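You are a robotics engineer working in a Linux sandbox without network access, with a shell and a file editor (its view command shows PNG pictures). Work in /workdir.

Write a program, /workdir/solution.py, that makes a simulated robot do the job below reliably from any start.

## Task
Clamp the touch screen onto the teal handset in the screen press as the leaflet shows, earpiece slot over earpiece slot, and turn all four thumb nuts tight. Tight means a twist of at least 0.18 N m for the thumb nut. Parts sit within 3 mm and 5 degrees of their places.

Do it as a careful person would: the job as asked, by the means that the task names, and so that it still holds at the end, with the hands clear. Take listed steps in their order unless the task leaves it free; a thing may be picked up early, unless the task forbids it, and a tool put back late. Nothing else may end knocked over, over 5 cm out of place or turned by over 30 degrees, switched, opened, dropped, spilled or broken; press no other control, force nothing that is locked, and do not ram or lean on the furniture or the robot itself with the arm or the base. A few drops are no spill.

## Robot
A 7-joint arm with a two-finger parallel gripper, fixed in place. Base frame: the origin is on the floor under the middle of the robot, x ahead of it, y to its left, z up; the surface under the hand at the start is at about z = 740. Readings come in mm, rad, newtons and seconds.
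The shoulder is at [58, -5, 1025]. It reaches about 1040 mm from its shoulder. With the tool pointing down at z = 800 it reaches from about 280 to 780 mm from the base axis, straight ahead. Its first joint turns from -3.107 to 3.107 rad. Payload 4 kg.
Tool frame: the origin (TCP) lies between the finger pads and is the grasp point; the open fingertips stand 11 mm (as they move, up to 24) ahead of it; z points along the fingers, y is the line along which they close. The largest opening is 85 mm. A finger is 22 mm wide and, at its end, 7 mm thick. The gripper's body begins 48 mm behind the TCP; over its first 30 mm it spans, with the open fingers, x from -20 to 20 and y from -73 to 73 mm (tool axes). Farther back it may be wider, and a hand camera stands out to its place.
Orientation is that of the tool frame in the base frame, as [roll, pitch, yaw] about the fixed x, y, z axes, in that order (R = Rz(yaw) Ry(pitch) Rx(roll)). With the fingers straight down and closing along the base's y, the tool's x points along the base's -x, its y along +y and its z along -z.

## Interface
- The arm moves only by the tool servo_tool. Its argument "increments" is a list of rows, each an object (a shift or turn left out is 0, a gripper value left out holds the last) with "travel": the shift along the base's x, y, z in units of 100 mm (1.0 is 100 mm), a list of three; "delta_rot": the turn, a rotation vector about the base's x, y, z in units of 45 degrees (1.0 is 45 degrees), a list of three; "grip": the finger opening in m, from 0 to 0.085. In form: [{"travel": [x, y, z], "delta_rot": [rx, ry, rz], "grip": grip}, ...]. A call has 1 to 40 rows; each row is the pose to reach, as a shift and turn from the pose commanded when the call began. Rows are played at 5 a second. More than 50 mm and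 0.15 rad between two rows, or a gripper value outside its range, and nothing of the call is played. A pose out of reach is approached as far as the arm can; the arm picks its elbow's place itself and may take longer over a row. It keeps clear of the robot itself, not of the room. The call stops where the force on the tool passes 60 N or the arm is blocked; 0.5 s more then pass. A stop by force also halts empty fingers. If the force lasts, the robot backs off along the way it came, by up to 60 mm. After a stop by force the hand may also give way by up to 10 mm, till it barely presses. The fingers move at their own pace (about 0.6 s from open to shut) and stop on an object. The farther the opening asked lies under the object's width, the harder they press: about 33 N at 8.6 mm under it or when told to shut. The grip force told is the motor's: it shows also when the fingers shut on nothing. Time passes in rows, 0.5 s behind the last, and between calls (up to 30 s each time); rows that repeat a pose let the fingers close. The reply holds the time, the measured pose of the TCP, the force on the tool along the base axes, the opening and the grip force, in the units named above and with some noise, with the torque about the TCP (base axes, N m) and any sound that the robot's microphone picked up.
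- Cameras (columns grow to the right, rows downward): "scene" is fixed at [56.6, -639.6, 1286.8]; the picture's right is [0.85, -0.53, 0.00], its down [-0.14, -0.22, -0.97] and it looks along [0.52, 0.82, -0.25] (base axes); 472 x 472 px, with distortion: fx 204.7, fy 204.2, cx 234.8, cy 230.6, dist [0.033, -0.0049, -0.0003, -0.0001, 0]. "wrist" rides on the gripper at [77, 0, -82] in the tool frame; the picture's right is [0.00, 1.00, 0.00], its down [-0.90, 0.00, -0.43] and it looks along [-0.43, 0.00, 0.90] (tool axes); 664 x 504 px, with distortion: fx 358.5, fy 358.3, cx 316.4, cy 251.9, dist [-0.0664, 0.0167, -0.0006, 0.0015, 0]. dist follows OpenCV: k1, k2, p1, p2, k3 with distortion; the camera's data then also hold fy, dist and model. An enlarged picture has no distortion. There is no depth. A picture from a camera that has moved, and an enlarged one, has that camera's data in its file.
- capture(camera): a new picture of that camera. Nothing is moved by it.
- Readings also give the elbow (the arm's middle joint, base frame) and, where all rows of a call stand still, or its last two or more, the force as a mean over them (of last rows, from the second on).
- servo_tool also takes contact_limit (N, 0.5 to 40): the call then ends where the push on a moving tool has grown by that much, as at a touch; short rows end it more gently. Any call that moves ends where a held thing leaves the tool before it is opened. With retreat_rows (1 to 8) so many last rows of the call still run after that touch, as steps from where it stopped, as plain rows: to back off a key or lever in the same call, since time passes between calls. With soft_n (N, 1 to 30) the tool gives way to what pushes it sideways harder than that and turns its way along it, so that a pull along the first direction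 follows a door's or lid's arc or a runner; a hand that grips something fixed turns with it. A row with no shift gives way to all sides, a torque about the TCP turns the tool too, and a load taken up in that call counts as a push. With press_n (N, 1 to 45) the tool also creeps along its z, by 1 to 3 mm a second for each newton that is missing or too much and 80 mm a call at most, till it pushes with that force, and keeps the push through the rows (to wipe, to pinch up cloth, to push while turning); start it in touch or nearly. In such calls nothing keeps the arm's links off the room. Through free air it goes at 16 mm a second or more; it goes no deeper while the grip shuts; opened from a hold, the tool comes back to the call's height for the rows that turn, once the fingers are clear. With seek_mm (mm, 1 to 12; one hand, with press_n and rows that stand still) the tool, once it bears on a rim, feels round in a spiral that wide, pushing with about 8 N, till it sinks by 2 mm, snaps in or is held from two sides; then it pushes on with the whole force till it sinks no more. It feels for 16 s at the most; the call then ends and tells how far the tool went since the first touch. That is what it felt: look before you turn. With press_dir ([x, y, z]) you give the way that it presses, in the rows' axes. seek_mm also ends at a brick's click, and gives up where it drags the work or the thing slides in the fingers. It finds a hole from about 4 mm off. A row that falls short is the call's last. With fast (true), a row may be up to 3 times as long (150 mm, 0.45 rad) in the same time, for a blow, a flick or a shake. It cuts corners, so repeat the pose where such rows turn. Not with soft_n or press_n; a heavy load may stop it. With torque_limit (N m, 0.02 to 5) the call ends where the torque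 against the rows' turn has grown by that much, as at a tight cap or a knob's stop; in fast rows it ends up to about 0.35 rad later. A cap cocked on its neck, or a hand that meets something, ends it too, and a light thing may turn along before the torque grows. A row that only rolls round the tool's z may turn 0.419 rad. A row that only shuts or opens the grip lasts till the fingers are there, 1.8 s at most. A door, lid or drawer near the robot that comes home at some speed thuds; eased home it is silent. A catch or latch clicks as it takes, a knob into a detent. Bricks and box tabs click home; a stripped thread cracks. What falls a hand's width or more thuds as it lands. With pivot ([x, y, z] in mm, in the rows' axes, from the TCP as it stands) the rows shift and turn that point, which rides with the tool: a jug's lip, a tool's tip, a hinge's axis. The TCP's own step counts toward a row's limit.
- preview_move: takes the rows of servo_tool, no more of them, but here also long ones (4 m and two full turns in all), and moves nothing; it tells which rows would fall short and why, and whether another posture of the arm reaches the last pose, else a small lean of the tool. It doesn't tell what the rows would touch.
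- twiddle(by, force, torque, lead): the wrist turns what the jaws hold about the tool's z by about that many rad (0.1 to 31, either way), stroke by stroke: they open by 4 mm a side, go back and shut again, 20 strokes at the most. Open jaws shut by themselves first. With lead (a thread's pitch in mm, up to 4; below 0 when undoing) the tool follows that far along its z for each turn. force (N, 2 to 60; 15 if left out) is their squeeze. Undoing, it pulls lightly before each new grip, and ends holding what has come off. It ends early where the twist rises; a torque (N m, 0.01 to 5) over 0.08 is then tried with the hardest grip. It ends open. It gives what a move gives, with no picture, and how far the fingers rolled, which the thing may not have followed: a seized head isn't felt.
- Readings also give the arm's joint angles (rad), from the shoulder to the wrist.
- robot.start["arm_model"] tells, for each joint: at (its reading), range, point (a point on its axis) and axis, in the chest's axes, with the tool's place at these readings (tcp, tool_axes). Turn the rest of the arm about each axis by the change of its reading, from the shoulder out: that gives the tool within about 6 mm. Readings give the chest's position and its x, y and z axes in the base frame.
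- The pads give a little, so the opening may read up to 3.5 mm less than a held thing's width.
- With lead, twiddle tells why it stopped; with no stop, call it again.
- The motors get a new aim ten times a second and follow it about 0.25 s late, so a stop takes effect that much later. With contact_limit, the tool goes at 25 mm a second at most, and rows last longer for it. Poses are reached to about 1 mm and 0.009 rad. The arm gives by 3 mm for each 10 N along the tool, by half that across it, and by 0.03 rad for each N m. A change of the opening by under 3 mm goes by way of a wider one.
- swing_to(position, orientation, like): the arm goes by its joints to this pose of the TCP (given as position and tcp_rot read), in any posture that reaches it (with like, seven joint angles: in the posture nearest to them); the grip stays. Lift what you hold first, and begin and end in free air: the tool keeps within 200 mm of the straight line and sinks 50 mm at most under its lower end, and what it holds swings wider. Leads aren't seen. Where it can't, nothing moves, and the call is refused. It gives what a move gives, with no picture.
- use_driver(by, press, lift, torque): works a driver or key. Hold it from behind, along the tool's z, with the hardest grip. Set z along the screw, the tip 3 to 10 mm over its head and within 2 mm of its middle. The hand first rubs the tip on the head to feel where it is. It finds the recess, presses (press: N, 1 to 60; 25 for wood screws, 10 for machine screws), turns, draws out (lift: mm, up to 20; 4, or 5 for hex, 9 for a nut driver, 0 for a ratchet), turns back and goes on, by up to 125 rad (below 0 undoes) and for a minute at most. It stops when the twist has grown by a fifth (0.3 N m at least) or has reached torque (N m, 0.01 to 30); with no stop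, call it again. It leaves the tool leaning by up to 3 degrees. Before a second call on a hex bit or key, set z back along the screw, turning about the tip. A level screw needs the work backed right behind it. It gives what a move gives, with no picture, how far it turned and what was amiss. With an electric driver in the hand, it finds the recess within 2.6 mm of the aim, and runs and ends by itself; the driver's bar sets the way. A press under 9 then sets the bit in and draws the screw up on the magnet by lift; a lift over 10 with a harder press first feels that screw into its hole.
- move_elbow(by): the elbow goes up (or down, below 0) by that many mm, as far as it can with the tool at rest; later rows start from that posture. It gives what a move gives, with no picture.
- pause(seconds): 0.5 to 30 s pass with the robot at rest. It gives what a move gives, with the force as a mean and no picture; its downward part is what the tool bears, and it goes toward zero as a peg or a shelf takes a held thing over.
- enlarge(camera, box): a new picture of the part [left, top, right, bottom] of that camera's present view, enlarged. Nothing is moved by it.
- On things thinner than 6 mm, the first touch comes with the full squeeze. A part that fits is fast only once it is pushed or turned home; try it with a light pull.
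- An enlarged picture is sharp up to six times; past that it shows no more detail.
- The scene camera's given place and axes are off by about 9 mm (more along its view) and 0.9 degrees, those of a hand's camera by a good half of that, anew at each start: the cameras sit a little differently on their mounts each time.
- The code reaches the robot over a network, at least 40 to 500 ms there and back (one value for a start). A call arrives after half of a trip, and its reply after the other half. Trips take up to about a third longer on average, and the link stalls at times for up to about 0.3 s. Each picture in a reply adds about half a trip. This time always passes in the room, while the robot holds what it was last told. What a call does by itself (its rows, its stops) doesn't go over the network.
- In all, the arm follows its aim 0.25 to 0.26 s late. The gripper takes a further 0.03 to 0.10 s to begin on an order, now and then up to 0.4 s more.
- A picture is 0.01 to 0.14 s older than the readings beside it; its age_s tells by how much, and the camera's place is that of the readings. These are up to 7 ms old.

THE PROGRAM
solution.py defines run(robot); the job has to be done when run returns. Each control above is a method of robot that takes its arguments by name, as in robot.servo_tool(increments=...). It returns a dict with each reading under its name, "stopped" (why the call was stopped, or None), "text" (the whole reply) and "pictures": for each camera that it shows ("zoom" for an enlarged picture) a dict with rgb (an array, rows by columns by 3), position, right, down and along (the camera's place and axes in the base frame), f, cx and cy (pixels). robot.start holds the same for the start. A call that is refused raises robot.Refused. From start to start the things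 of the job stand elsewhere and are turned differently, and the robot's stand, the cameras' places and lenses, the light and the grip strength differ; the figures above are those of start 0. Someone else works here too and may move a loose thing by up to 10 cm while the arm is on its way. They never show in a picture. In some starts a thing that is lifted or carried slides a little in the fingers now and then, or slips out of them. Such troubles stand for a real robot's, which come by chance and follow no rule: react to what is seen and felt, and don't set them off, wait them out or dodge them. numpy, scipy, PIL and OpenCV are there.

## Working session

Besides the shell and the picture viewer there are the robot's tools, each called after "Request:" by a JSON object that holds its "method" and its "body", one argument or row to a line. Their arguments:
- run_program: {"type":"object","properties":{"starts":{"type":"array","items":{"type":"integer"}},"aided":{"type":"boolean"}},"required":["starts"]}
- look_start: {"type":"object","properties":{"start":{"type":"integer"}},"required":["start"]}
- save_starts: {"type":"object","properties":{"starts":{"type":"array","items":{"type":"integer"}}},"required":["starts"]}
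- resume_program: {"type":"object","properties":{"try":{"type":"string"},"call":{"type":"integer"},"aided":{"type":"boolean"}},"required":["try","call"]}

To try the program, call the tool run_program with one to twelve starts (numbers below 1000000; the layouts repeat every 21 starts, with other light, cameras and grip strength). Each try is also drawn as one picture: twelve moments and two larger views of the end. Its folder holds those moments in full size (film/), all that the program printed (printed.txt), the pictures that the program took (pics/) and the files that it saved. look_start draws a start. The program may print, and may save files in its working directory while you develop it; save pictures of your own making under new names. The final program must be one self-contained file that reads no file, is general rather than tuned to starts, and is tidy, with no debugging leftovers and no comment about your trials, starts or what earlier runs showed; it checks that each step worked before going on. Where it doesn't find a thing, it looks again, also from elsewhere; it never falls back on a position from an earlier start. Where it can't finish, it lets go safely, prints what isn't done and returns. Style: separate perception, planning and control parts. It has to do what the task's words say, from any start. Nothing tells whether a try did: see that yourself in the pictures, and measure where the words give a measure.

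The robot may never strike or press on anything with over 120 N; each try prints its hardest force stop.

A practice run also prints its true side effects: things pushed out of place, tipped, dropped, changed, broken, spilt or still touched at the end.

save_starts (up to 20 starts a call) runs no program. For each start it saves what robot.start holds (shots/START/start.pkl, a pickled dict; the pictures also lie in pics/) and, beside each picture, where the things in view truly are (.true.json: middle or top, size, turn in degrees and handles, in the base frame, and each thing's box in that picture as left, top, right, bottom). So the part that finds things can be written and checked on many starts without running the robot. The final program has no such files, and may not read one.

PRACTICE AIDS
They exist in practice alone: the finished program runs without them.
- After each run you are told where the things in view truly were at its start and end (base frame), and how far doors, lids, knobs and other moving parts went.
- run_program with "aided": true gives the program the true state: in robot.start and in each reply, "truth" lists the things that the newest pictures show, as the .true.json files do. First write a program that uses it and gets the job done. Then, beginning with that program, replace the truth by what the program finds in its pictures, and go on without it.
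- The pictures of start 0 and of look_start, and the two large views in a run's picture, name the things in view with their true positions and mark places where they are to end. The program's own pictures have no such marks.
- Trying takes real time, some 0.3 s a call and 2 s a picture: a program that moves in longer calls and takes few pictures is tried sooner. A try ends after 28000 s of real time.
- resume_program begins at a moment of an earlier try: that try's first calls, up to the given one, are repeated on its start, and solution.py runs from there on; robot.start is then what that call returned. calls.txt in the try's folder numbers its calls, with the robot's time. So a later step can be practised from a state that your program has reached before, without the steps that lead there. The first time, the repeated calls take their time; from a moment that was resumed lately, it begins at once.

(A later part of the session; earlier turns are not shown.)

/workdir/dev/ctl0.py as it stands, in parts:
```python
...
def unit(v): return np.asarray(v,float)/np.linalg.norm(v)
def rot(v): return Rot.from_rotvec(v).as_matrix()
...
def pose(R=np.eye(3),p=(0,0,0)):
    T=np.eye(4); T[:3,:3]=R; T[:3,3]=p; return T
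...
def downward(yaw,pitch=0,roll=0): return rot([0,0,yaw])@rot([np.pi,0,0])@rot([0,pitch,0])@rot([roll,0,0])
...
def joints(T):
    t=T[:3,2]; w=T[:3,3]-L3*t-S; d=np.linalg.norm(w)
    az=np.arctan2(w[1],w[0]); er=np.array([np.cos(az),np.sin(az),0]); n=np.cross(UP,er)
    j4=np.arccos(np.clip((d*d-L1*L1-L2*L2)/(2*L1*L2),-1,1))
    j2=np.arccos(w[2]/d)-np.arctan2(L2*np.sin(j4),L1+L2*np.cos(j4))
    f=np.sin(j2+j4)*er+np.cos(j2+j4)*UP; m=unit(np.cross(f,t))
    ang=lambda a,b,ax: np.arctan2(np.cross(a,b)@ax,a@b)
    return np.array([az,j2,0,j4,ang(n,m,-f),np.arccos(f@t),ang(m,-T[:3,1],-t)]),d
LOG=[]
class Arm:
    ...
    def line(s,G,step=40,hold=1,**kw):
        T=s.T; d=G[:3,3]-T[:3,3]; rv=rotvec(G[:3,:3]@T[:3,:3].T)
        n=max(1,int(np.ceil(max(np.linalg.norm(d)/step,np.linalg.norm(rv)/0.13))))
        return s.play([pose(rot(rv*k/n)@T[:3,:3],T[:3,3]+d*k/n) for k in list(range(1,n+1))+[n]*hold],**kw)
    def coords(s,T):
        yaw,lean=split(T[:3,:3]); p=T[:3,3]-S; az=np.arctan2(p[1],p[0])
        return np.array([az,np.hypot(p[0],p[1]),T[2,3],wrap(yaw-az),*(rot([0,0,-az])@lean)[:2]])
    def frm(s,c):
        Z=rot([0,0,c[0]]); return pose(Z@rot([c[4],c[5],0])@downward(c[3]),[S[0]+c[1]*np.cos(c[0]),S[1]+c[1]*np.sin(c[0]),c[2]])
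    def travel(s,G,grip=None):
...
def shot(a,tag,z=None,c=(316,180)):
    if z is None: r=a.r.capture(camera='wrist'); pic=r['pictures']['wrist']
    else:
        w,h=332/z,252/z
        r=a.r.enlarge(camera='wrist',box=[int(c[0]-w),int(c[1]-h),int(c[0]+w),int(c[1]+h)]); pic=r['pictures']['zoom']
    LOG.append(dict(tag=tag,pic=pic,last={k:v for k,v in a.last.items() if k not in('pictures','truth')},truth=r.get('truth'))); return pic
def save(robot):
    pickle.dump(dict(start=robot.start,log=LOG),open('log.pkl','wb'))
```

```bash
cd /workdir; cat runs/008_start0/printed.txt
```

```text
[0, 0, 0] (0, 0, 0) 1 {} -> [0.  0.  0.1] [0. 0. 0.] [449.7, 469.8, 850.3] None [-0.4, -0.5, -0.5] [-0.1, -0.37, -0.09] 5.4
[0, 0, 0] (0, 0, 0) 1 {} -> [ 0.   0.  -0.1] [0. 0. 0.] [449.7, 469.8, 850.2] None [0.6, 0.1, 0.3] [0.03, -0.19, 0.14] 6.5
[0.3, 0, 0] (0, 0, 0) 1 {} -> [0. 0. 0.] [0. 0. 0.] [449.7, 469.8, 850.2] None [-0.6, 0.1, -1.4] None 7.7
[0.3, 0, 0] (0, 0, 0) 1 {} -> [0. 0. 0.] [0. 0. 0.] [449.7, 469.8, 850.2] None [0.4, -0.4, 0.3] None 8.9
[-0.3, 0, 0] (0, 0, 0) 1 {} -> [ 0.1  0.1 -0.9] [-1.73  1.   -0.  ] [449.8, 469.9, 849.3] None [0.3, 0.1, 0.7] None 10.0
[0, 1, 0] (0, 0, 0) 1 {} -> [ 0.5  1.  -0.1] [ 1.73 -1.    0.  ] [450.3, 470.9, 849.2] None [0.3, 0.2, -0.6] None 11.2
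[0, -1, 0] (0, 0, 0) 1 {} -> [-0.5 -1.   0.1] [0. 0. 0.] [449.8, 469.9, 849.3] None [0.1, 0.3, -0.1] None 12.4
[0, 0, -3] (0, 0, 0) 1 {} -> [ 0.1  0.1 -2.8] [-1.73  1.   -0.  ] [449.9, 470.0, 846.5] None [0.7, -0.9, -0.4] None 13.5
[0, 0, -3] (0, 0, 0) 1 {} -> [ 0.5 -0.8 -3.1] [0. 0. 0.] [450.4, 469.2, 843.4] None [0.1, 0.0, -0.2] None 14.7
[0, 0, -10] (0, 0, 0) 1 {} -> [ 0.1  0.2 -9.6] [ 1.73 -1.    0.  ] [450.5, 469.4, 833.8] None [0.3, -0.9, -0.3] None 15.8
[0, 0, -10] (0, 0, 0) 1 {} -> [  0.5   0.3 -10.9] [0. 0. 0.] [451.0, 469.7, 822.9] None [0.3, -1.3, 0.5] None 17.0
[0, 0, 26] (0, 0, 0) 1 {} -> [-0.6 -0.5 27.4] [0. 0. 0.] [450.4, 469.2, 850.3] None [-0.2, 0.3, 0.3] None 18.2
[10, 0, 0] (0, 0, 0) 1 {} -> [ 9.4  1.  -1.7] [-1.73  1.   -0.  ] [459.8, 470.2, 848.6] None [-0.2, -0.7, 0.4] None 19.3
[-10, 0, 0] (0, 0, 0) 1 {} -> [-8.8 -0.8  1.2] [ 1.73 -1.    0.  ] [451.0, 469.4, 849.8] None [0.5, -0.6, -0.3] None 20.5
[30, 0, 0] (0, 0, 0) 1 {} -> [29.9  0.2 -1.2] [-1.73  1.   -0.  ] [480.9, 469.6, 848.6] None [0.5, -0.9, 0.0] None 21.7
[-30, 0, 0] (0, 0, 0) 1 {} -> [-30.3   1.5   0.6] [ 1.73 -1.    0.  ] [450.6, 471.1, 849.2] None [0.9, -0.3, 0.2] None 22.8
[0, 0, 0] (0, 0, 0) 1 {} -> [ 0.3 -0.2 -0.2] [0. 0. 0.] [450.9, 470.9, 849.0] None [-0.2, 0.3, 0.2] [0.04, -0.04, 0.13] 24.0
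[0, 0, 0] (0.003, 0, 0) 1 {} -> [-0.7 -0.9  0.2] [0. 0. 0.] [450.2, 470.0, 849.2] None [1.1, -0.1, 0.5] None 25.1
[0, 0, 0] (0, 0, 0.01) 1 {} -> [0.  0.1 0. ] [0. 0. 9.] [450.2, 470.1, 849.2] None [0.6, -0.5, 0.5] None 26.3
[0, 0, -30] (0, 0, 0) 0 {} -> [  0.3   0.2 -29.6] [0. 0. 0.] [450.5, 470.3, 819.6] None [0.3, -0.3, 0.2] None 27.3
[0, 0, 0] (0, 0, 0) 1 {} -> [-0.3 -0.3 -0.4] [0. 0. 0.] [450.2, 470.0, 819.2] None [0.0, 0.1, -0.5] [0.05, 0.01, 0.02] 28.4
[0, 0, 30] (0, 0, 0) 0 {} -> [ 0.3  0.5 31.7] [0. 0. 0.] [450.5, 470.5, 850.9] None [-0.5, -0.1, -0.5] None 29.4
[0, 0, 0] (0, 0, 0) 1 {} -> [-0.1 -0.1 -0.5] [0. 0. 0.] [450.4, 470.4, 850.4] None [-0.5, 0.5, -1.0] [0.36, -0.13, 0.05] 30.6
iter [-0.5  0.1  0.3] [-1.59 -0.    0.2 ]
iter [ 0.   0.1 -1.4] [ 6.59 -0.   -0.8 ]
iter [ 0.6 -0.4  1.1] [-1.59 -0.    0.2 ]
iter [-0.5  0.1 -0.2] [-1.59 -0.    0.2 ]
iter [-0.5  0.1  0. ] [-1.59 -0.    0.2 ]
0 0.0 [450.8, 470.5, 770.3] [489.5 536.8 852.9]
[0, 0, -25] (0, 0, 0) 0 {'contact_limit': 3} -> [-0.3 -0.8 -6.5] [-1.73  1.   -0.  ] [450.5, 469.7, 763.8] stopped in row 6: the force on the tool changed by as much as was asked; the commanded pose now lies on the row's line, as far along as the tool got [-0.4, -0.5, 0.4] None 40.7
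   pause [450.5, 469.9, 763.8] [0.21, -0.46, -0.01] 0.0
[0, 0, -1] (0, 0, 0) 2 {} -> [0.5 0.  0. ] [0.59 1.03 0.01] [451.0, 469.9, 763.8] None [-1.4, 1.8, 2.7] [-0.66, 0.32, 1.97] 43.3
[0, 0, -1] (0, 0, 0) 2 {} -> [0. 0. 0.] [-1.32  1.71  1.  ] [451.0, 469.9, 763.8] None [-2.1, -0.3, 4.5] [-1.19, 0.55, 3.87] 44.7
[0, 0, -1] (0, 0, 0) 2 {} -> [0.2 0.2 0.1] [0. 0. 0.] [451.2, 470.1, 763.9] None [-1.9, 0.0, 5.4] [-1.8, -0.2, 5.62] 46.0
[489.8 536.5 846.1] clock: 46.0
position: [451.2, 470.1, 763.9]
tcp_rot: [3.142, -0.005, 1.046]
ft_force: [-1.9, 0.0, 5.4]
mean force: [-1.8, -0.2, 5.62]
torque: [-0.1, 0.08, -0.03]
width: 0.0
gripper_force: 23.4
joint angles: [0.771, 1.011, -0.218, 1.183, 0.225, 0.965, 0.028]
elbow: [320.5, 242.7, 1251.8]
joints allow a turn about the tool's z of: [3.665, -3.491]
chest position: [-0.2, -0.1, 1024.8]
chest axes: [[1.0, 0.0, 0.0001], [0.0, 1.0, 0.0001], [-0.0001, -0.0001, 1.0]]
[0, 0, 15] (0, 0, 0) 1 {} -> [-1.3 -0.6 10.6] [-1.   -1.73 -0.01] [449.9, 469.5, 774.5] None [0.5, 0.7, 0.0] None 47.6
18 18.2 [450.8, 470.3, 773.6] [489.7 537.1 855.3]
[0, 0, -25] (0, 0, 0) 0 {'contact_limit': 3} -> [ 0.1 -0.4 -9.4] [0. 0. 0.] [450.9, 469.9, 764.2] stopped in row 7: the force on the tool changed by as much as was asked; the commanded pose now lies on the row's line, as far along as the tool got [0.1, 0.6, 0.7] None 51.9
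   pause [450.8, 469.8, 764.2] [0.06, -0.03, 0.21] 18.2
[0, 0, 15] (0, 0, 0) 1 {} -> [-0.6 -0.7 15.2] [0. 0. 0.] [450.2, 469.1, 779.4] None [0.5, -0.3, -0.5] None 54.3
28 27.7 [450.5, 470.3, 772.3] [489.5 537.3 853.8]
[0, 0, -25] (0, 0, 0) 0 {'contact_limit': 3} -> [-0.1  0.2 -8.6] [0. 0. 0.] [450.4, 470.5, 763.7] stopped in row 6: the force on the tool changed by as much as was asked; the commanded pose now lies on the row's line, as far along as the tool got [-0.6, 0.5, 0.0] None 58.3
   pause [450.5, 470.6, 763.7] [-0.03, -0.3, 0.31] 27.7
[0, 0, -1] (0, 0, 0) 2 {} -> [-0.1  0.1 -0.1] [0. 0. 0.] [450.4, 470.7, 763.6] None [-0.7, 0.3, 2.4] [-0.31, -0.54, 2.12] 60.9
[0, 0, -1] (0, 0, 0) 2 {} -> [0. 0. 0.] [-1.   -1.73  0.  ] [450.4, 470.7, 763.6] None [-0.6, 0.0, 4.3] [-0.72, -0.76, 3.92] 62.3
[0, 0, -1] (0, 0, 0) 2 {} -> [ 0.   0.  -0.1] [0. 0. 0.] [450.4, 470.7, 763.5] None [-1.2, -1.4, 5.3] [-0.93, -1.53, 5.53] 63.6
[489.2 537.5 845.3] clock: 63.6
position: [450.4, 470.7, 763.5]
tcp_rot: [-3.14, 0.002, 1.047]
ft_force: [-1.2, -1.4, 5.3]
mean force: [-0.93, -1.53, 5.53]
torque: [-0.08, -0.05, -0.04]
width: 27.7
gripper_force: 0.1
joint angles: [0.773, 1.016, -0.218, 1.171, 0.222, 0.977, 0.031]
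elbow: [318.5, 245.8, 1247.4]
joints allow a turn about the tool's z of: [3.665, -3.491]
chest position: [-0.2, -0.1, 1024.8]
chest axes: [[1.0, 0.0, 0.0001], [0.0, 1.0, 0.0001], [-0.0001, -0.0001, 1.0]]
[0, 0, 15] (0, 0, 0) 1 {} -> [ 0.9  0.6 11.7] [ 2.    3.46 -0.01] [451.3, 471.3, 775.2] None [-0.6, 0.5, 0.6] None 65.2
44 44.0 [450.0, 470.0, 773.0] [488.4 537.  854.6]
[0, 0, -25] (0, 0, 0) 0 {'contact_limit': 3} -> [ -0.9   0.3 -11. ] [0. 0. 0.] [449.1, 470.3, 762.0] stopped in row 7: the force on the tool changed by as much as was asked; the commanded pose now lies on the row's line, as far along as the tool got [-0.6, -0.7, -0.2] None 69.5
   pause [449.1, 470.5, 762.0] [0.1, 0.11, -0.09] 44.0
[0, 0, 15] (0, 0, 0) 1 {} -> [ 1.1 -0.6 14.4] [ 1.73 -1.   -0.  ] [450.2, 469.9, 776.4] None [0.2, 0.0, -0.1] None 72.0
58 58.0 [449.4, 470.2, 772.2] [487.8 537.7 854.2]
[0, 0, -25] (0, 0, 0) 0 {'contact_limit': 3} -> [ -0.2  -0.8 -12.6] [1.   1.73 2.  ] [449.2, 469.4, 759.6] stopped in row 9: the force on the tool changed by as much as was asked; the commanded pose now lies on the row's line, as far along as the tool got [0.1, 0.1, 0.1] None 76.7
   pause [449.3, 469.4, 759.6] [-0.18, 0.08, 0.24] 58.0
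[0, 0, 15] (0, 0, 0) 1 {} -> [ 0.2  0.1 13.6] [0. 0. 0.] [449.5, 469.5, 773.2] None [0.8, 0.2, 0.2] None 79.1
70 70.3 [450.2, 470.4, 772.2] [489.4 537.1 854.1]
[0, 0, -25] (0, 0, 0) 0 {'contact_limit': 3} -> [ -0.5  -0.6 -15.7] [0. 0. 0.] [449.7, 469.8, 756.5] stopped in row 10: the force on the tool changed by as much as was asked; the commanded pose now lies on the row's line, as far along as the tool got [0.0, -0.3, 1.7] None 83.9
   pause [449.8, 469.9, 756.6] [0.04, -0.42, 0.27] 70.3
[0, 0, 15] (0, 0, 0) 1 {} -> [-0.1  0.6 15.1] [ 1.73 -1.    2.  ] [449.7, 470.5, 771.7] None [-1.2, 0.3, 0.2] None 86.3
85 84.6 [450.5, 469.9, 771.6] [489.1 537.2 853.4]
[0, 0, -25] (0, 0, 0) 0 {'contact_limit': 3} -> [ -0.4  -0.6 -20.5] [1.   1.73 0.  ] [450.1, 469.3, 751.1] stopped in row 12: the force on the tool changed by as much as was asked; the commanded pose now lies on the row's line, as far along as the tool got [-0.4, -0.2, 0.8] None 91.8
   pause [450.2, 469.5, 751.1] [-0.02, -0.35, 0.26] 84.5
[0, 0, 15] (0, 0, 0) 1 {} -> [ 0.1  0.2 14.1] [-1.   -1.73 -0.  ] [450.3, 469.7, 765.2] None [-0.4, 0.7, -0.5] None 94.2
```

```bash
cd /workdir; df -h . | tail -1; cp dev/ctl0.py solution.py; cat >> solution.py <<'E'
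CAMP=np.array([77,0,-82.]); CAMZ=np.array([-0.431,0,0.9023]); CAMY=np.array([-0.9023,0,-0.431])
def zoomat(a,tag,P,half):
    T=a.T; c=T[:3,3]+T[:3,:3]@CAMP; q=T[:3,:3].T@(np.array(P)-c); d=q@CAMZ
    u=316+358*q[1]/d; v=252+358*(q@CAMY)/d; h=max(42,358*half/d); w=h*664/504
    if h>200: return shot(a,tag)
    u=np.clip(u,w,664-w); v=np.clip(v,h,504-h)
    return shot(a,tag,252/h,(u,v))
def run(robot):
    a=Arm(robot); r=np.radians
    c=a.coords(a.T)
    if a.last['joint angles'][1]<0 or abs(a.last['joint angles'][2])>1.6:
        G=a.frm([c[0],450,1050,r(110),0,0]); j,_=joints(G)
        a.line(a.frm([c[0],450,1050,c[3],0,0])); a.line(G)
        a.last=robot.swing_to(position=G[:3,3].tolist(),orientation=Rot.from_matrix(G[:3,:3]).as_euler('xyz').tolist(),like=j.tolist())
    for az in (0,21,42,63,84,103):
        a.travel(a.frm([r(az),530,1000,r(100),0,0])); shot(a,'A')
    for az in (92,71,50,29,8,-13):
        a.travel(a.frm([r(az),650,960,r(0),0,-r(30)])); shot(a,'B')
    TT={}
    for l in LOG:
        for t in l['truth']: TT[(t['name'],tuple(t['centre']))]=t
    th=list(TT.values())
    b=[t for t in th if t['name']=='press base'][0]['centre']; az=np.arctan2(b[1],b[0]-60)
    for d in (-0.22,0,0.22):
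        a.travel(a.frm([az+d-0.1,660,950,0,0,-r(55)])); shot(a,'leaf')
    th=[t for t in th if 'size' in t and 'board' not in t['name'] and 'leaf' not in t['name']]
    th.sort(key=lambda t:np.arctan2(t['centre'][1],t['centre'][0]-60))
    for t in th:
        P=np.array(t['centre']); az=np.arctan2(P[1],P[0]-60); rr=np.hypot(P[0]-60,P[1])
        lean=r(np.clip((rr-560)/7,0,35)); R=rot([0,0,az])@rot([0,-lean,0])@downward(0)
        ray=R@unit(CAMZ-0.2*CAMY); H=(865 if 'base' not in t['name'] else 920)-(R@-CAMP)[2]-P[2]
        for s in (-55,55):
            cam=P+ray*H/ray[2]+s*np.array([-np.sin(az),np.cos(az),0])
            a.travel(pose(R,cam-R@CAMP)); zoomat(a,t['name'],P,max(t['size'])/2+(18 if max(t['size'])<50 else 15))
            LOG[-1]['thing']=t
    for l in LOG: l['pic']={k:v for k,v in l['pic'].items() if k!='rgb'}
    save(robot); print('done')
E
sed -i "s/; print('  elbow'.*$//" solution.py
```

```text
/dev/vda        252G  1.7G   80G   3% /
```

Request:
{"method": "run_program", "body": {
  "starts": [0,1,2,3,4,5,6,7,8,9],
  "aided": true
}}

```text
start 0: the program ran to its end; ended at 121 s after 97 calls; force stops 0; side effects: none; picture: runs/009_start0/film.png
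truly, at the start (base frame, mm): press base middle [586.0, 355.0, 779.0], turned -92.0 degrees; alignment mould middle [677.0, 125.0, 759.0], turned 175.0 degrees; glued teal handset middle [491.0, 620.0, 756.0], turned -92.0 degrees; touch screen middle [408.0, 623.0, 754.0], turned -92.0 degrees; silicone pad middle [657.0, 613.0, 756.0], turned -92.0 degrees; pressure plate middle [574.0, 616.0, 758.0], turned -92.0 degrees; clamp bar middle [421.0, 287.0, 746.0], turned -62.0 degrees; clamp bar middle [459.0, 93.0, 751.0], turned 89.0 degrees; nylon collar middle [415.0, -132.0, 744.0], turned -102.0 degrees; nylon collar middle [538.0, -2.0, 749.0], turned 169.0 degrees; nylon collar middle [474.0, 209.0, 748.0], turned 121.0 degrees; nylon collar middle [773.0, 235.0, 744.0], turned 27.0 degrees; thumb nut middle [529.0, -81.0, 746.0], turned 172.0 degrees; thumb nut middle [582.0, -84.0, 746.0], turned 135.0 degrees; thumb nut middle [664.0, -39.0, 751.0], turned 37.0 degrees; thumb nut middle [720.0, 17.0, 746.0], turned -144.0 degrees
truly, at the end (base frame, mm): press base middle [586.0, 355.0, 779.0], turned -92.0 degrees; alignment mould middle [677.0, 125.0, 759.0], turned 175.0 degrees; glued teal handset middle [491.0, 620.0, 756.0], turned -92.0 degrees; touch screen middle [408.0, 623.0, 754.0], turned -92.0 degrees; silicone pad middle [657.0, 613.0, 756.0], turned -92.0 degrees; pressure plate middle [574.0, 616.0, 758.0], turned -92.0 degrees; clamp bar middle [421.0, 287.0, 746.0], turned -62.0 degrees; clamp bar middle [459.0, 93.0, 751.0], turned 89.0 degrees; nylon collar middle [415.0, -132.0, 744.0], turned -102.0 degrees; thumb nut middle [529.0, -81.0, 746.0], turned 172.0 degrees; thumb nut middle [582.0, -84.0, 746.0], turned 135.0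 degrees; thumb nut middle [664.0, -39.0, 751.0], turned 37.0 degrees; thumb nut middle [720.0, 17.0, 746.0], turned -144.0 degrees; layer parts board middle [526.0, 618.0, 746.0], turned -92.0 degrees
done

start 1: the program ran to its end; ended at 118 s after 95 calls; force stops 0; side effects: none; picture: runs/009_start1/film.png
truly, at the start (base frame, mm): press base middle [327.0, 584.0, 779.0], turned -153.0 degrees; alignment mould middle [510.0, 442.0, 759.0], turned 42.0 degrees; glued teal handset middle [41.0, 654.0, 756.0], turned -43.0 degrees; touch screen middle [-15.0, 593.0, 754.0], turned -43.0 degrees; silicone pad middle [154.0, 775.0, 756.0], turned -43.0 degrees; pressure plate middle [98.0, 715.0, 758.0], turned -43.0 degrees; clamp bar middle [197.0, 449.0, 746.0], turned -153.0 degrees; clamp bar middle [265.0, 362.0, 746.0], turned -48.0 degrees; nylon collar middle [529.0, 298.0, 749.0], turned 148.0 degrees; nylon collar middle [362.0, 212.0, 749.0], turned 140.0 degrees; nylon collar middle [565.0, 145.0, 744.0], turned -86.0 degrees; nylon collar middle [383.0, 264.0, 749.0], turned 128.0 degrees; thumb nut middle [425.0, 81.0, 747.0], turned 26.0 degrees; thumb nut middle [632.0, 236.0, 746.0], turned -145.0 degrees; thumb nut middle [583.0, 379.0, 751.0], turned 105.0 degrees; thumb nut middle [384.0, 443.0, 746.0], turned 145.0 degrees
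truly, at the end (base frame, mm): press base middle [327.0, 584.0, 779.0], turned -153.0 degrees; alignment mould middle [510.0, 442.0, 759.0], turned 42.0 degrees; glued teal handset middle [41.0, 654.0, 756.0], turned -43.0 degrees; touch screen middle [-15.0, 593.0, 754.0], turned -43.0 degrees; silicone pad middle [154.0, 775.0, 756.0], turned -43.0 degrees; pressure plate middle [98.0, 715.0, 758.0], turned -43.0 degrees; clamp bar middle [197.0, 449.0, 746.0], turned -153.0 degrees; clamp bar middle [265.0, 362.0, 746.0], turned -48.0 degrees; thumb nut middle [425.0, 81.0, 747.0], turned 26.0 degrees; thumb nut middle [632.0, 236.0, 746.0], turned -145.0 degrees; layer parts board middle [65.0, 680.0, 746.0], turned -43.0 degrees
done

start 2: the program ran to its end; ended at 103 s after 97 calls; force stops 0; side effects: none; picture: runs/009_start2/film.png
truly, at the start (base frame, mm): press base middle [388.0, 457.0, 779.0], turned 134.0 degrees; alignment mould middle [656.0, 269.0, 759.0], turned 123.0 degrees; glued teal handset middle [95.0, 594.0, 756.0], turned -54.0 degrees; touch screen middle [28.0, 545.0, 754.0], turned -54.0 degrees; silicone pad middle [229.0, 692.0, 756.0], turned -54.0 degrees; pressure plate middle [162.0, 643.0, 758.0], turned -54.0 degrees; clamp bar middle [230.0, 347.0, 746.0], turned 27.0 degrees; clamp bar middle [362.0, 215.0, 751.0], turned 73.0 degrees; nylon collar middle [360.0, 115.0, 744.0], turned 77.0 degrees; nylon collar middle [441.0, 71.0, 748.0], turned 15.0 degrees; nylon collar middle [431.0, 318.0, 744.0], turned -134.0 degrees; nylon collar middle [552.0, 390.0, 749.0], turned 121.0 degrees; thumb nut middle [279.0, 197.0, 746.0], turned -133.0 degrees; thumb nut middle [516.0, 17.0,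 747.0], turned 167.0 degrees; thumb nut middle [586.0, 446.0, 746.0], turned 11.0 degrees; thumb nut middle [581.0, 39.0, 746.0], turned -29.0 degrees
truly, at the end (base frame, mm): press base middle [388.0, 457.0, 779.0], turned 134.0 degrees; alignment mould middle [656.0, 269.0, 759.0], turned 123.0 degrees; glued teal handset middle [95.0, 594.0, 756.0], turned -54.0 degrees; touch screen middle [28.0, 545.0, 754.0], turned -54.0 degrees; silicone pad middle [229.0, 692.0, 756.0], turned -54.0 degrees; pressure plate middle [162.0, 643.0, 758.0], turned -54.0 degrees; clamp bar middle [230.0, 347.0, 746.0], turned 27.0 degrees; clamp bar middle [362.0, 215.0, 751.0], turned 73.0 degrees; nylon collar middle [441.0, 71.0, 748.0], turned 15.0 degrees; thumb nut middle [279.0, 197.0, 746.0], turned -133.0 degrees; thumb nut middle [516.0, 17.0, 747.0], turned 167.0 degrees; thumb nut middle [581.0, 39.0, 746.0], turned -29.0 degrees; layer parts board middle [123.0, 614.0, 746.0], turned -54.0 degrees
done

start 3: the program ran to its end; ended at 126 s after 101 calls; force stops 0; side effects: none; picture: runs/009_start3/film.png
truly, at the start (base frame, mm): press base middle [426.0, 531.0, 779.0], turned -43.0 degrees; alignment mould middle [310.0, 382.0, 754.0], turned -112.0 degrees; glued teal handset middle [163.0, 608.0, 756.0], turned -45.0 degrees; touch screen middle [104.0, 549.0, 754.0], turned -45.0 degrees; silicone pad middle [280.0, 726.0, 756.0], turned -45.0 degrees; pressure plate middle [221.0, 667.0, 758.0], turned -45.0 degrees; clamp bar middle [507.0, 336.0, 751.0], turned -31.0 degrees; clamp bar middle [526.0, 140.0, 751.0], turned -161.0 degrees; nylon collar middle [669.0, 107.0, 744.0], turned -47.0 degrees; nylon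 collar middle [699.0, 250.0, 749.0], turned -64.0 degrees; thumb nut middle [515.0, 36.0, 746.0], turned -178.0 degrees; thumb nut middle [584.0, 252.0, 751.0], turned 150.0 degrees; thumb nut middle [402.0, 199.0, 751.0], turned 62.0 degrees; clamp parts board middle [546.0, 264.0, 742.0], turned -52.0 degrees
truly, at the end (base frame, mm): press base middle [426.0, 531.0, 779.0], turned -43.0 degrees; alignment mould middle [310.0, 382.0, 754.0], turned -112.0 degrees; glued teal handset middle [163.0, 608.0, 756.0], turned -45.0 degrees; touch screen middle [104.0, 549.0, 754.0], turned -45.0 degrees; silicone pad middle [280.0, 726.0, 756.0], turned -45.0 degrees; pressure plate middle [221.0, 667.0, 758.0], turned -45.0 degrees; clamp bar middle [507.0, 336.0, 751.0], turned -31.0 degrees; clamp bar middle [526.0, 140.0, 751.0], turned -161.0 degrees; thumb nut middle [515.0, 36.0, 746.0], turned -178.0 degrees; thumb nut middle [584.0, 252.0, 751.0], turned 150.0 degrees; thumb nut middle [402.0, 199.0, 751.0], turned 62.0 degrees; layer parts board middle [187.0, 633.0, 746.0], turned -45.0 degrees
done

start 4: the program ran to its end; ended at 140 s after 97 calls; force stops 0; side effects: none; picture: runs/009_start4/film.png
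truly, at the start (base frame, mm): press base middle [344.0, 442.0, 779.0], turned -1.0 degrees; alignment mould middle [712.0, 419.0, 758.0], turned 157.0 degrees; glued teal handset middle [161.0, 674.0, 756.0], turned -42.0 degrees; touch screen middle [106.0, 612.0, 754.0], turned -42.0 degrees; silicone pad middle [271.0, 798.0, 756.0], turned -42.0 degrees; pressure plate middle [216.0, 736.0, 758.0], turned -42.0 degrees; clamp bar middle [470.0, 303.0, 751.0], turned 115.0 degrees; clamp bar middle [584.0, 526.0, 750.0], turned -44.0 degrees; nylon collar middle [552.0, 361.0, 749.0], turned -105.0 degrees; nylon collar middle [680.0, 168.0, 744.0], turned -91.0 degrees; nylon collar middle [689.0, 316.0, 749.0], turned -133.0 degrees; nylon collar middle [454.0, 173.0, 744.0], turned -43.0 degrees; thumb nut middle [610.0, 338.0, 751.0], turned -85.0 degrees; thumb nut middle [610.0, 268.0, 751.0], turned 138.0 degrees; thumb nut middle [518.0, 250.0, 751.0], turned 87.0 degrees; thumb nut middle [553.0, 192.0, 751.0], turned -28.0 degrees
truly, at the end (base frame, mm): press base middle [344.0, 442.0, 779.0], turned -1.0 degrees; alignment mould middle [712.0, 419.0, 758.0], turned 157.0 degrees; glued teal handset middle [161.0, 674.0, 756.0], turned -42.0 degrees; touch screen middle [106.0, 612.0, 754.0], turned -42.0 degrees; silicone pad middle [271.0, 798.0, 756.0], turned -42.0 degrees; pressure plate middle [216.0, 736.0, 758.0], turned -42.0 degrees; clamp bar middle [470.0, 303.0, 751.0], turned 115.0 degrees; clamp bar middle [584.0, 526.0, 750.0], turned -44.0 degrees; nylon collar middle [552.0, 361.0, 749.0], turned -105.0 degrees; nylon collar middle [680.0, 168.0, 744.0], turned -91.0 degrees; nylon collar middle [689.0, 316.0, 749.0], turned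 -133.0 degrees; nylon collar middle [454.0, 173.0, 744.0], turned -43.0 degrees; thumb nut middle [610.0, 338.0, 751.0], turned -85.0 degrees; thumb nut middle [610.0, 268.0, 751.0], turned 138.0 degrees; thumb nut middle [518.0, 250.0, 751.0], turned 87.0 degrees; thumb nut middle [553.0, 192.0, 751.0], turned -28.0 degrees
done

start 5: the program ran to its end; ended at 105 s after 96 calls; force stops 0; side effects: none; picture: runs/009_start5/film.png
truly, at the start (base frame, mm): press base middle [330.0, 514.0, 779.0], turned 150.0 degrees; alignment mould middle [658.0, 261.0, 759.0], turned -161.0 degrees; glued teal handset middle [77.0, 616.0, 756.0], turned -43.0 degrees; touch screen middle [21.0, 555.0, 754.0], turned -43.0 degrees; silicone pad middle [190.0, 738.0, 756.0], turned -43.0 degrees; pressure plate middle [134.0, 677.0, 758.0], turned -43.0 degrees; clamp bar middle [325.0, 149.0, 746.0], turned -133.0 degrees; clamp bar middle [144.0, 411.0, 746.0], turned 175.0 degrees; nylon collar middle [469.0, 51.0, 748.0], turned -7.0 degrees; nylon collar middle [390.0, 316.0, 749.0], turned 18.0 degrees; nylon collar middle [481.0, 293.0, 749.0], turned -69.0 degrees; nylon collar middle [319.0, 237.0, 749.0], turned 102.0 degrees; thumb nut middle [548.0, 388.0, 751.0], turned -132.0 degrees; thumb nut middle [418.0, 351.0, 751.0], turned 142.0 degrees; thumb nut middle [287.0, 338.0, 746.0], turned -169.0 degrees; thumb nut middle [537.0, 69.0, 746.0], turned 84.0 degrees
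truly, at the end (base frame, mm): press base middle [330.0, 514.0, 779.0], turned 150.0 degrees; alignment mould middle [658.0, 261.0, 759.0], turned -161.0 degrees; glued teal handset middle [77.0, 616.0, 756.0], turned -43.0 degrees; touch screen middle [21.0, 555.0, 754.0], turned -43.0 degrees; silicone pad middle [190.0, 738.0, 756.0], turned -43.0 degrees; pressure plate middle [134.0, 677.0, 758.0], turned -43.0 degrees; clamp bar middle [325.0, 149.0, 746.0], turned -133.0 degrees; clamp bar middle [144.0, 411.0, 746.0], turned 175.0 degrees; thumb nut middle [418.0, 351.0, 751.0], turned 142.0 degrees; thumb nut middle [287.0, 338.0, 746.0], turned -169.0 degrees; thumb nut middle [537.0, 69.0, 746.0], turned 84.0 degrees; layer parts board middle [101.0, 642.0, 746.0], turned -43.0 degrees
done

start 6: the program ran to its end; ended at 98 s after 96 calls; force stops 0; side effects: none; picture: runs/009_start6/film.png
truly, at the start (base frame, mm): press base middle [426.0, 501.0, 779.0], turned 36.0 degrees; alignment mould middle [767.0, 88.0, 754.0], turned -144.0 degrees; glued teal handset middle [175.0, 589.0, 756.0], turned -49.0 degrees; touch screen middle [112.0, 534.0, 754.0], turned -49.0 degrees; silicone pad middle [299.0, 698.0, 756.0], turned -49.0 degrees; pressure plate middle [237.0, 644.0, 758.0], turned -49.0 degrees; clamp bar middle [595.0, 317.0, 751.0], turned -147.0 degrees; clamp bar middle [267.0, 380.0, 746.0], turned 41.0 degrees; nylon collar middle [729.0, 214.0, 749.0], turned -10.0 degrees; nylon collar middle [334.0, 319.0, 744.0], turned 53.0 degrees; nylon collar middle [513.0, 307.0, 749.0], turned 105.0 degrees; nylon collar middle [512.0, 132.0, 749.0], turned 46.0 degrees; thumb nut middle [350.0, 195.0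, 746.0], turned 104.0 degrees; thumb nut middle [464.0, 266.0, 749.0], turned -73.0 degrees; thumb nut middle [601.0, 147.0, 751.0], turned -164.0 degrees; thumb nut middle [595.0, 487.0, 746.0], turned 93.0 degrees
truly, at the end (base frame, mm): press base middle [426.0, 501.0, 779.0], turned 36.0 degrees; alignment mould middle [767.0, 88.0, 754.0], turned -144.0 degrees; glued teal handset middle [175.0, 589.0, 756.0], turned -49.0 degrees; touch screen middle [112.0, 534.0, 754.0], turned -49.0 degrees; silicone pad middle [299.0, 698.0, 756.0], turned -49.0 degrees; pressure plate middle [237.0, 644.0, 758.0], turned -49.0 degrees; clamp bar middle [595.0, 317.0, 751.0], turned -147.0 degrees; clamp bar middle [267.0, 380.0, 746.0], turned 41.0 degrees; nylon collar middle [334.0, 319.0, 744.0], turned 53.0 degrees; nylon collar middle [512.0, 132.0, 749.0], turned 46.0 degrees; thumb nut middle [350.0, 195.0, 746.0], turned 104.0 degrees; thumb nut middle [464.0, 266.0, 749.0], turned -73.0 degrees; thumb nut middle [601.0, 147.0, 751.0], turned -164.0 degrees; layer parts board middle [201.0, 612.0, 746.0], turned -49.0 degrees
done

start 7: the program ran to its end; ended at 104 s after 97 calls; force stops 0; side effects: none; picture: runs/009_start7/film.png
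truly, at the start (base frame, mm): press base middle [463.0, 484.0, 781.0], turned -144.0 degrees; alignment mould middle [679.0, 351.0, 759.0], turned 86.0 degrees; glued teal handset middle [111.0, 652.0, 756.0], turned -52.0 degrees; touch screen middle [46.0, 600.0, 754.0], turned -52.0 degrees; silicone pad middle [241.0, 755.0, 756.0], turned -52.0 degrees; pressure plate middle [176.0, 703.0, 758.0], turned -52.0 degrees; clamp bar middle [394.0, 276.0, 751.0], turned -36.0 degrees; clamp bar middle [468.0, 289.0, 751.0], turned -45.0 degrees; nylon collar middle [650.0, 133.0, 744.0], turned -41.0 degrees; nylon collar middle [550.0, 17.0, 744.0], turned -4.0 degrees; nylon collar middle [595.0, 240.0, 749.0], turned -99.0 degrees; thumb nut middle [358.0, 364.0, 746.0], turned 40.0 degrees; thumb nut middle [465.0, 167.0, 751.0], turned -31.0 degrees; thumb nut middle [397.0, 170.0, 746.0], turned -27.0 degrees; thumb nut middle [266.0, 317.0, 746.0], turned -59.0 degrees; layer parts board middle [138.0, 673.0, 746.0], turned -52.0 degrees
truly, at the end (base frame, mm): press base middle [463.0, 484.0, 781.0], turned -144.0 degrees; alignment mould middle [679.0, 351.0, 759.0], turned 86.0 degrees; glued teal handset middle [111.0, 652.0, 756.0], turned -52.0 degrees; touch screen middle [46.0, 600.0, 754.0], turned -52.0 degrees; silicone pad middle [241.0, 755.0, 756.0], turned -52.0 degrees; pressure plate middle [176.0, 703.0, 758.0], turned -52.0 degrees; clamp bar middle [394.0, 276.0, 751.0], turned -36.0 degrees; clamp bar middle [468.0, 289.0, 751.0], turned -45.0 degrees; thumb nut middle [465.0, 167.0, 751.0], turned -31.0 degrees; thumb nut middle [397.0, 170.0, 746.0], turned -27.0 degrees; layer parts board middle [138.0, 673.0, 746.0], turned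 -52.0 degrees
done

start 8: the program ran to its end; ended at 98 s after 97 calls; force stops 0; side effects: none; picture: runs/009_start8/film.png
truly, at the start (base frame, mm): press base middle [440.0, 418.0, 779.0], turned -129.0 degrees; alignment mould middle [671.0, 377.0, 758.0], turned 125.0 degrees; glued teal handset middle [154.0, 616.0, 756.0], turned -41.0 degrees; touch screen middle [99.0, 554.0, 754.0], turned -41.0 degrees; silicone pad middle [263.0, 742.0, 756.0], turned -41.0 degrees; pressure plate middle [208.0, 679.0, 758.0], turned -41.0 degrees; clamp bar middle [467.0, 290.0, 751.0], turned -45.0 degrees; clamp bar middle [467.0, 202.0, 751.0], turned 116.0 degrees; nylon collar middle [660.0, 250.0, 749.0], turned -111.0 degrees; nylon collar middle [591.0, 197.0, 749.0], turned -91.0 degrees; nylon collar middle [547.0, 257.0, 749.0], turned 168.0 degrees; thumb nut middle [350.0, 307.0, 746.0], turned 103.0 degrees; thumb nut middle [672.0, 18.0, 746.0], turned 179.0 degrees; thumb nut middle [810.0, 234.0, 746.0], turned -35.0 degrees; thumb nut middle [666.0, 167.0, 749.0], turned -45.0 degrees; clamp parts board middle [562.0, 251.0, 742.0], turned -45.0 degrees
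truly, at the end (base frame, mm): press base middle [440.0, 418.0, 779.0], turned -129.0 degrees; alignment mould middle [671.0, 377.0, 758.0], turned 125.0 degrees; glued teal handset middle [154.0, 616.0, 756.0], turned -41.0 degrees; touch screen middle [99.0, 554.0, 754.0], turned -41.0 degrees; silicone pad middle [263.0, 742.0, 756.0], turned -41.0 degrees; pressure plate middle [208.0, 679.0, 758.0], turned -41.0 degrees; clamp bar middle [467.0, 290.0, 751.0], turned -45.0 degrees; clamp bar middle [467.0, 202.0, 751.0], turned 116.0 degrees; nylon collar middle [200.0, 398.0, 744.0], turned 74.0 degrees; thumb nut middle [350.0, 307.0, 746.0], turned 103.0 degrees; thumb nut middle [672.0, 18.0, 746.0], turned 179.0 degrees; thumb nut middle [810.0, 234.0, 746.0], turned -35.0 degrees; thumb nut middle [666.0, 167.0, 749.0], turned -45.0 degrees; layer parts board middle [177.0, 643.0, 746.0], turned -41.0 degrees
done

start 9: the program ran to its end; ended at 103 s after 95 calls; force stops 0; side effects: none; picture: runs/009_start9/film.png
truly, at the start (base frame, mm): press base middle [403.0, 377.0, 779.0], turned 44.0 degrees; alignment mould middle [805.0, 323.0, 758.0], turned -32.0 degrees; glued teal handset middle [210.0, 618.0, 756.0], turned -44.0 degrees; touch screen middle [152.0, 559.0, 754.0], turned -44.0 degrees; silicone pad middle [326.0, 737.0, 756.0], turned -44.0 degrees; pressure plate middle [268.0, 678.0, 758.0], turned -44.0 degrees; clamp bar middle [537.0, 290.0, 751.0], turned -45.0 degrees; clamp bar middle [505.0, 145.0, 749.0], turned -135.0 degrees; nylon collar middle [549.0, 358.0, 744.0], turned 156.0 degrees; nylon collar middle [393.0, 212.0, 744.0], turned 136.0 degrees; nylon collar middle [638.0,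 418.0, 749.0], turned 54.0 degrees; nylon collar middle [657.0, 16.0, 744.0], turned 22.0 degrees; thumb nut middle [610.0, 295.0, 751.0], turned 170.0 degrees; thumb nut middle [684.0, 202.0, 751.0], turned 84.0 degrees; thumb nut middle [742.0, 176.0, 749.0], turned 170.0 degrees; thumb nut middle [610.0, 547.0, 746.0], turned -92.0 degrees
truly, at the end (base frame, mm): press base middle [403.0, 377.0, 779.0], turned 44.0 degrees; alignment mould middle [805.0, 323.0, 758.0], turned -32.0 degrees; glued teal handset middle [210.0, 618.0, 756.0], turned -44.0 degrees; touch screen middle [152.0, 559.0, 754.0], turned -44.0 degrees; silicone pad middle [326.0, 737.0, 756.0], turned -44.0 degrees; pressure plate middle [268.0, 678.0, 758.0], turned -44.0 degrees; clamp bar middle [537.0, 290.0, 751.0], turned -45.0 degrees; clamp bar middle [505.0, 145.0, 749.0], turned -135.0 degrees; nylon collar middle [549.0, 358.0, 744.0], turned 156.0 degrees; thumb nut middle [610.0, 295.0, 751.0], turned 170.0 degrees; thumb nut middle [684.0, 202.0, 751.0], turned 84.0 degrees; thumb nut middle [610.0, 547.0, 746.0], turned -92.0 degrees; layer parts board middle [234.0, 643.0, 746.0], turned -44.0 degrees
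done
```

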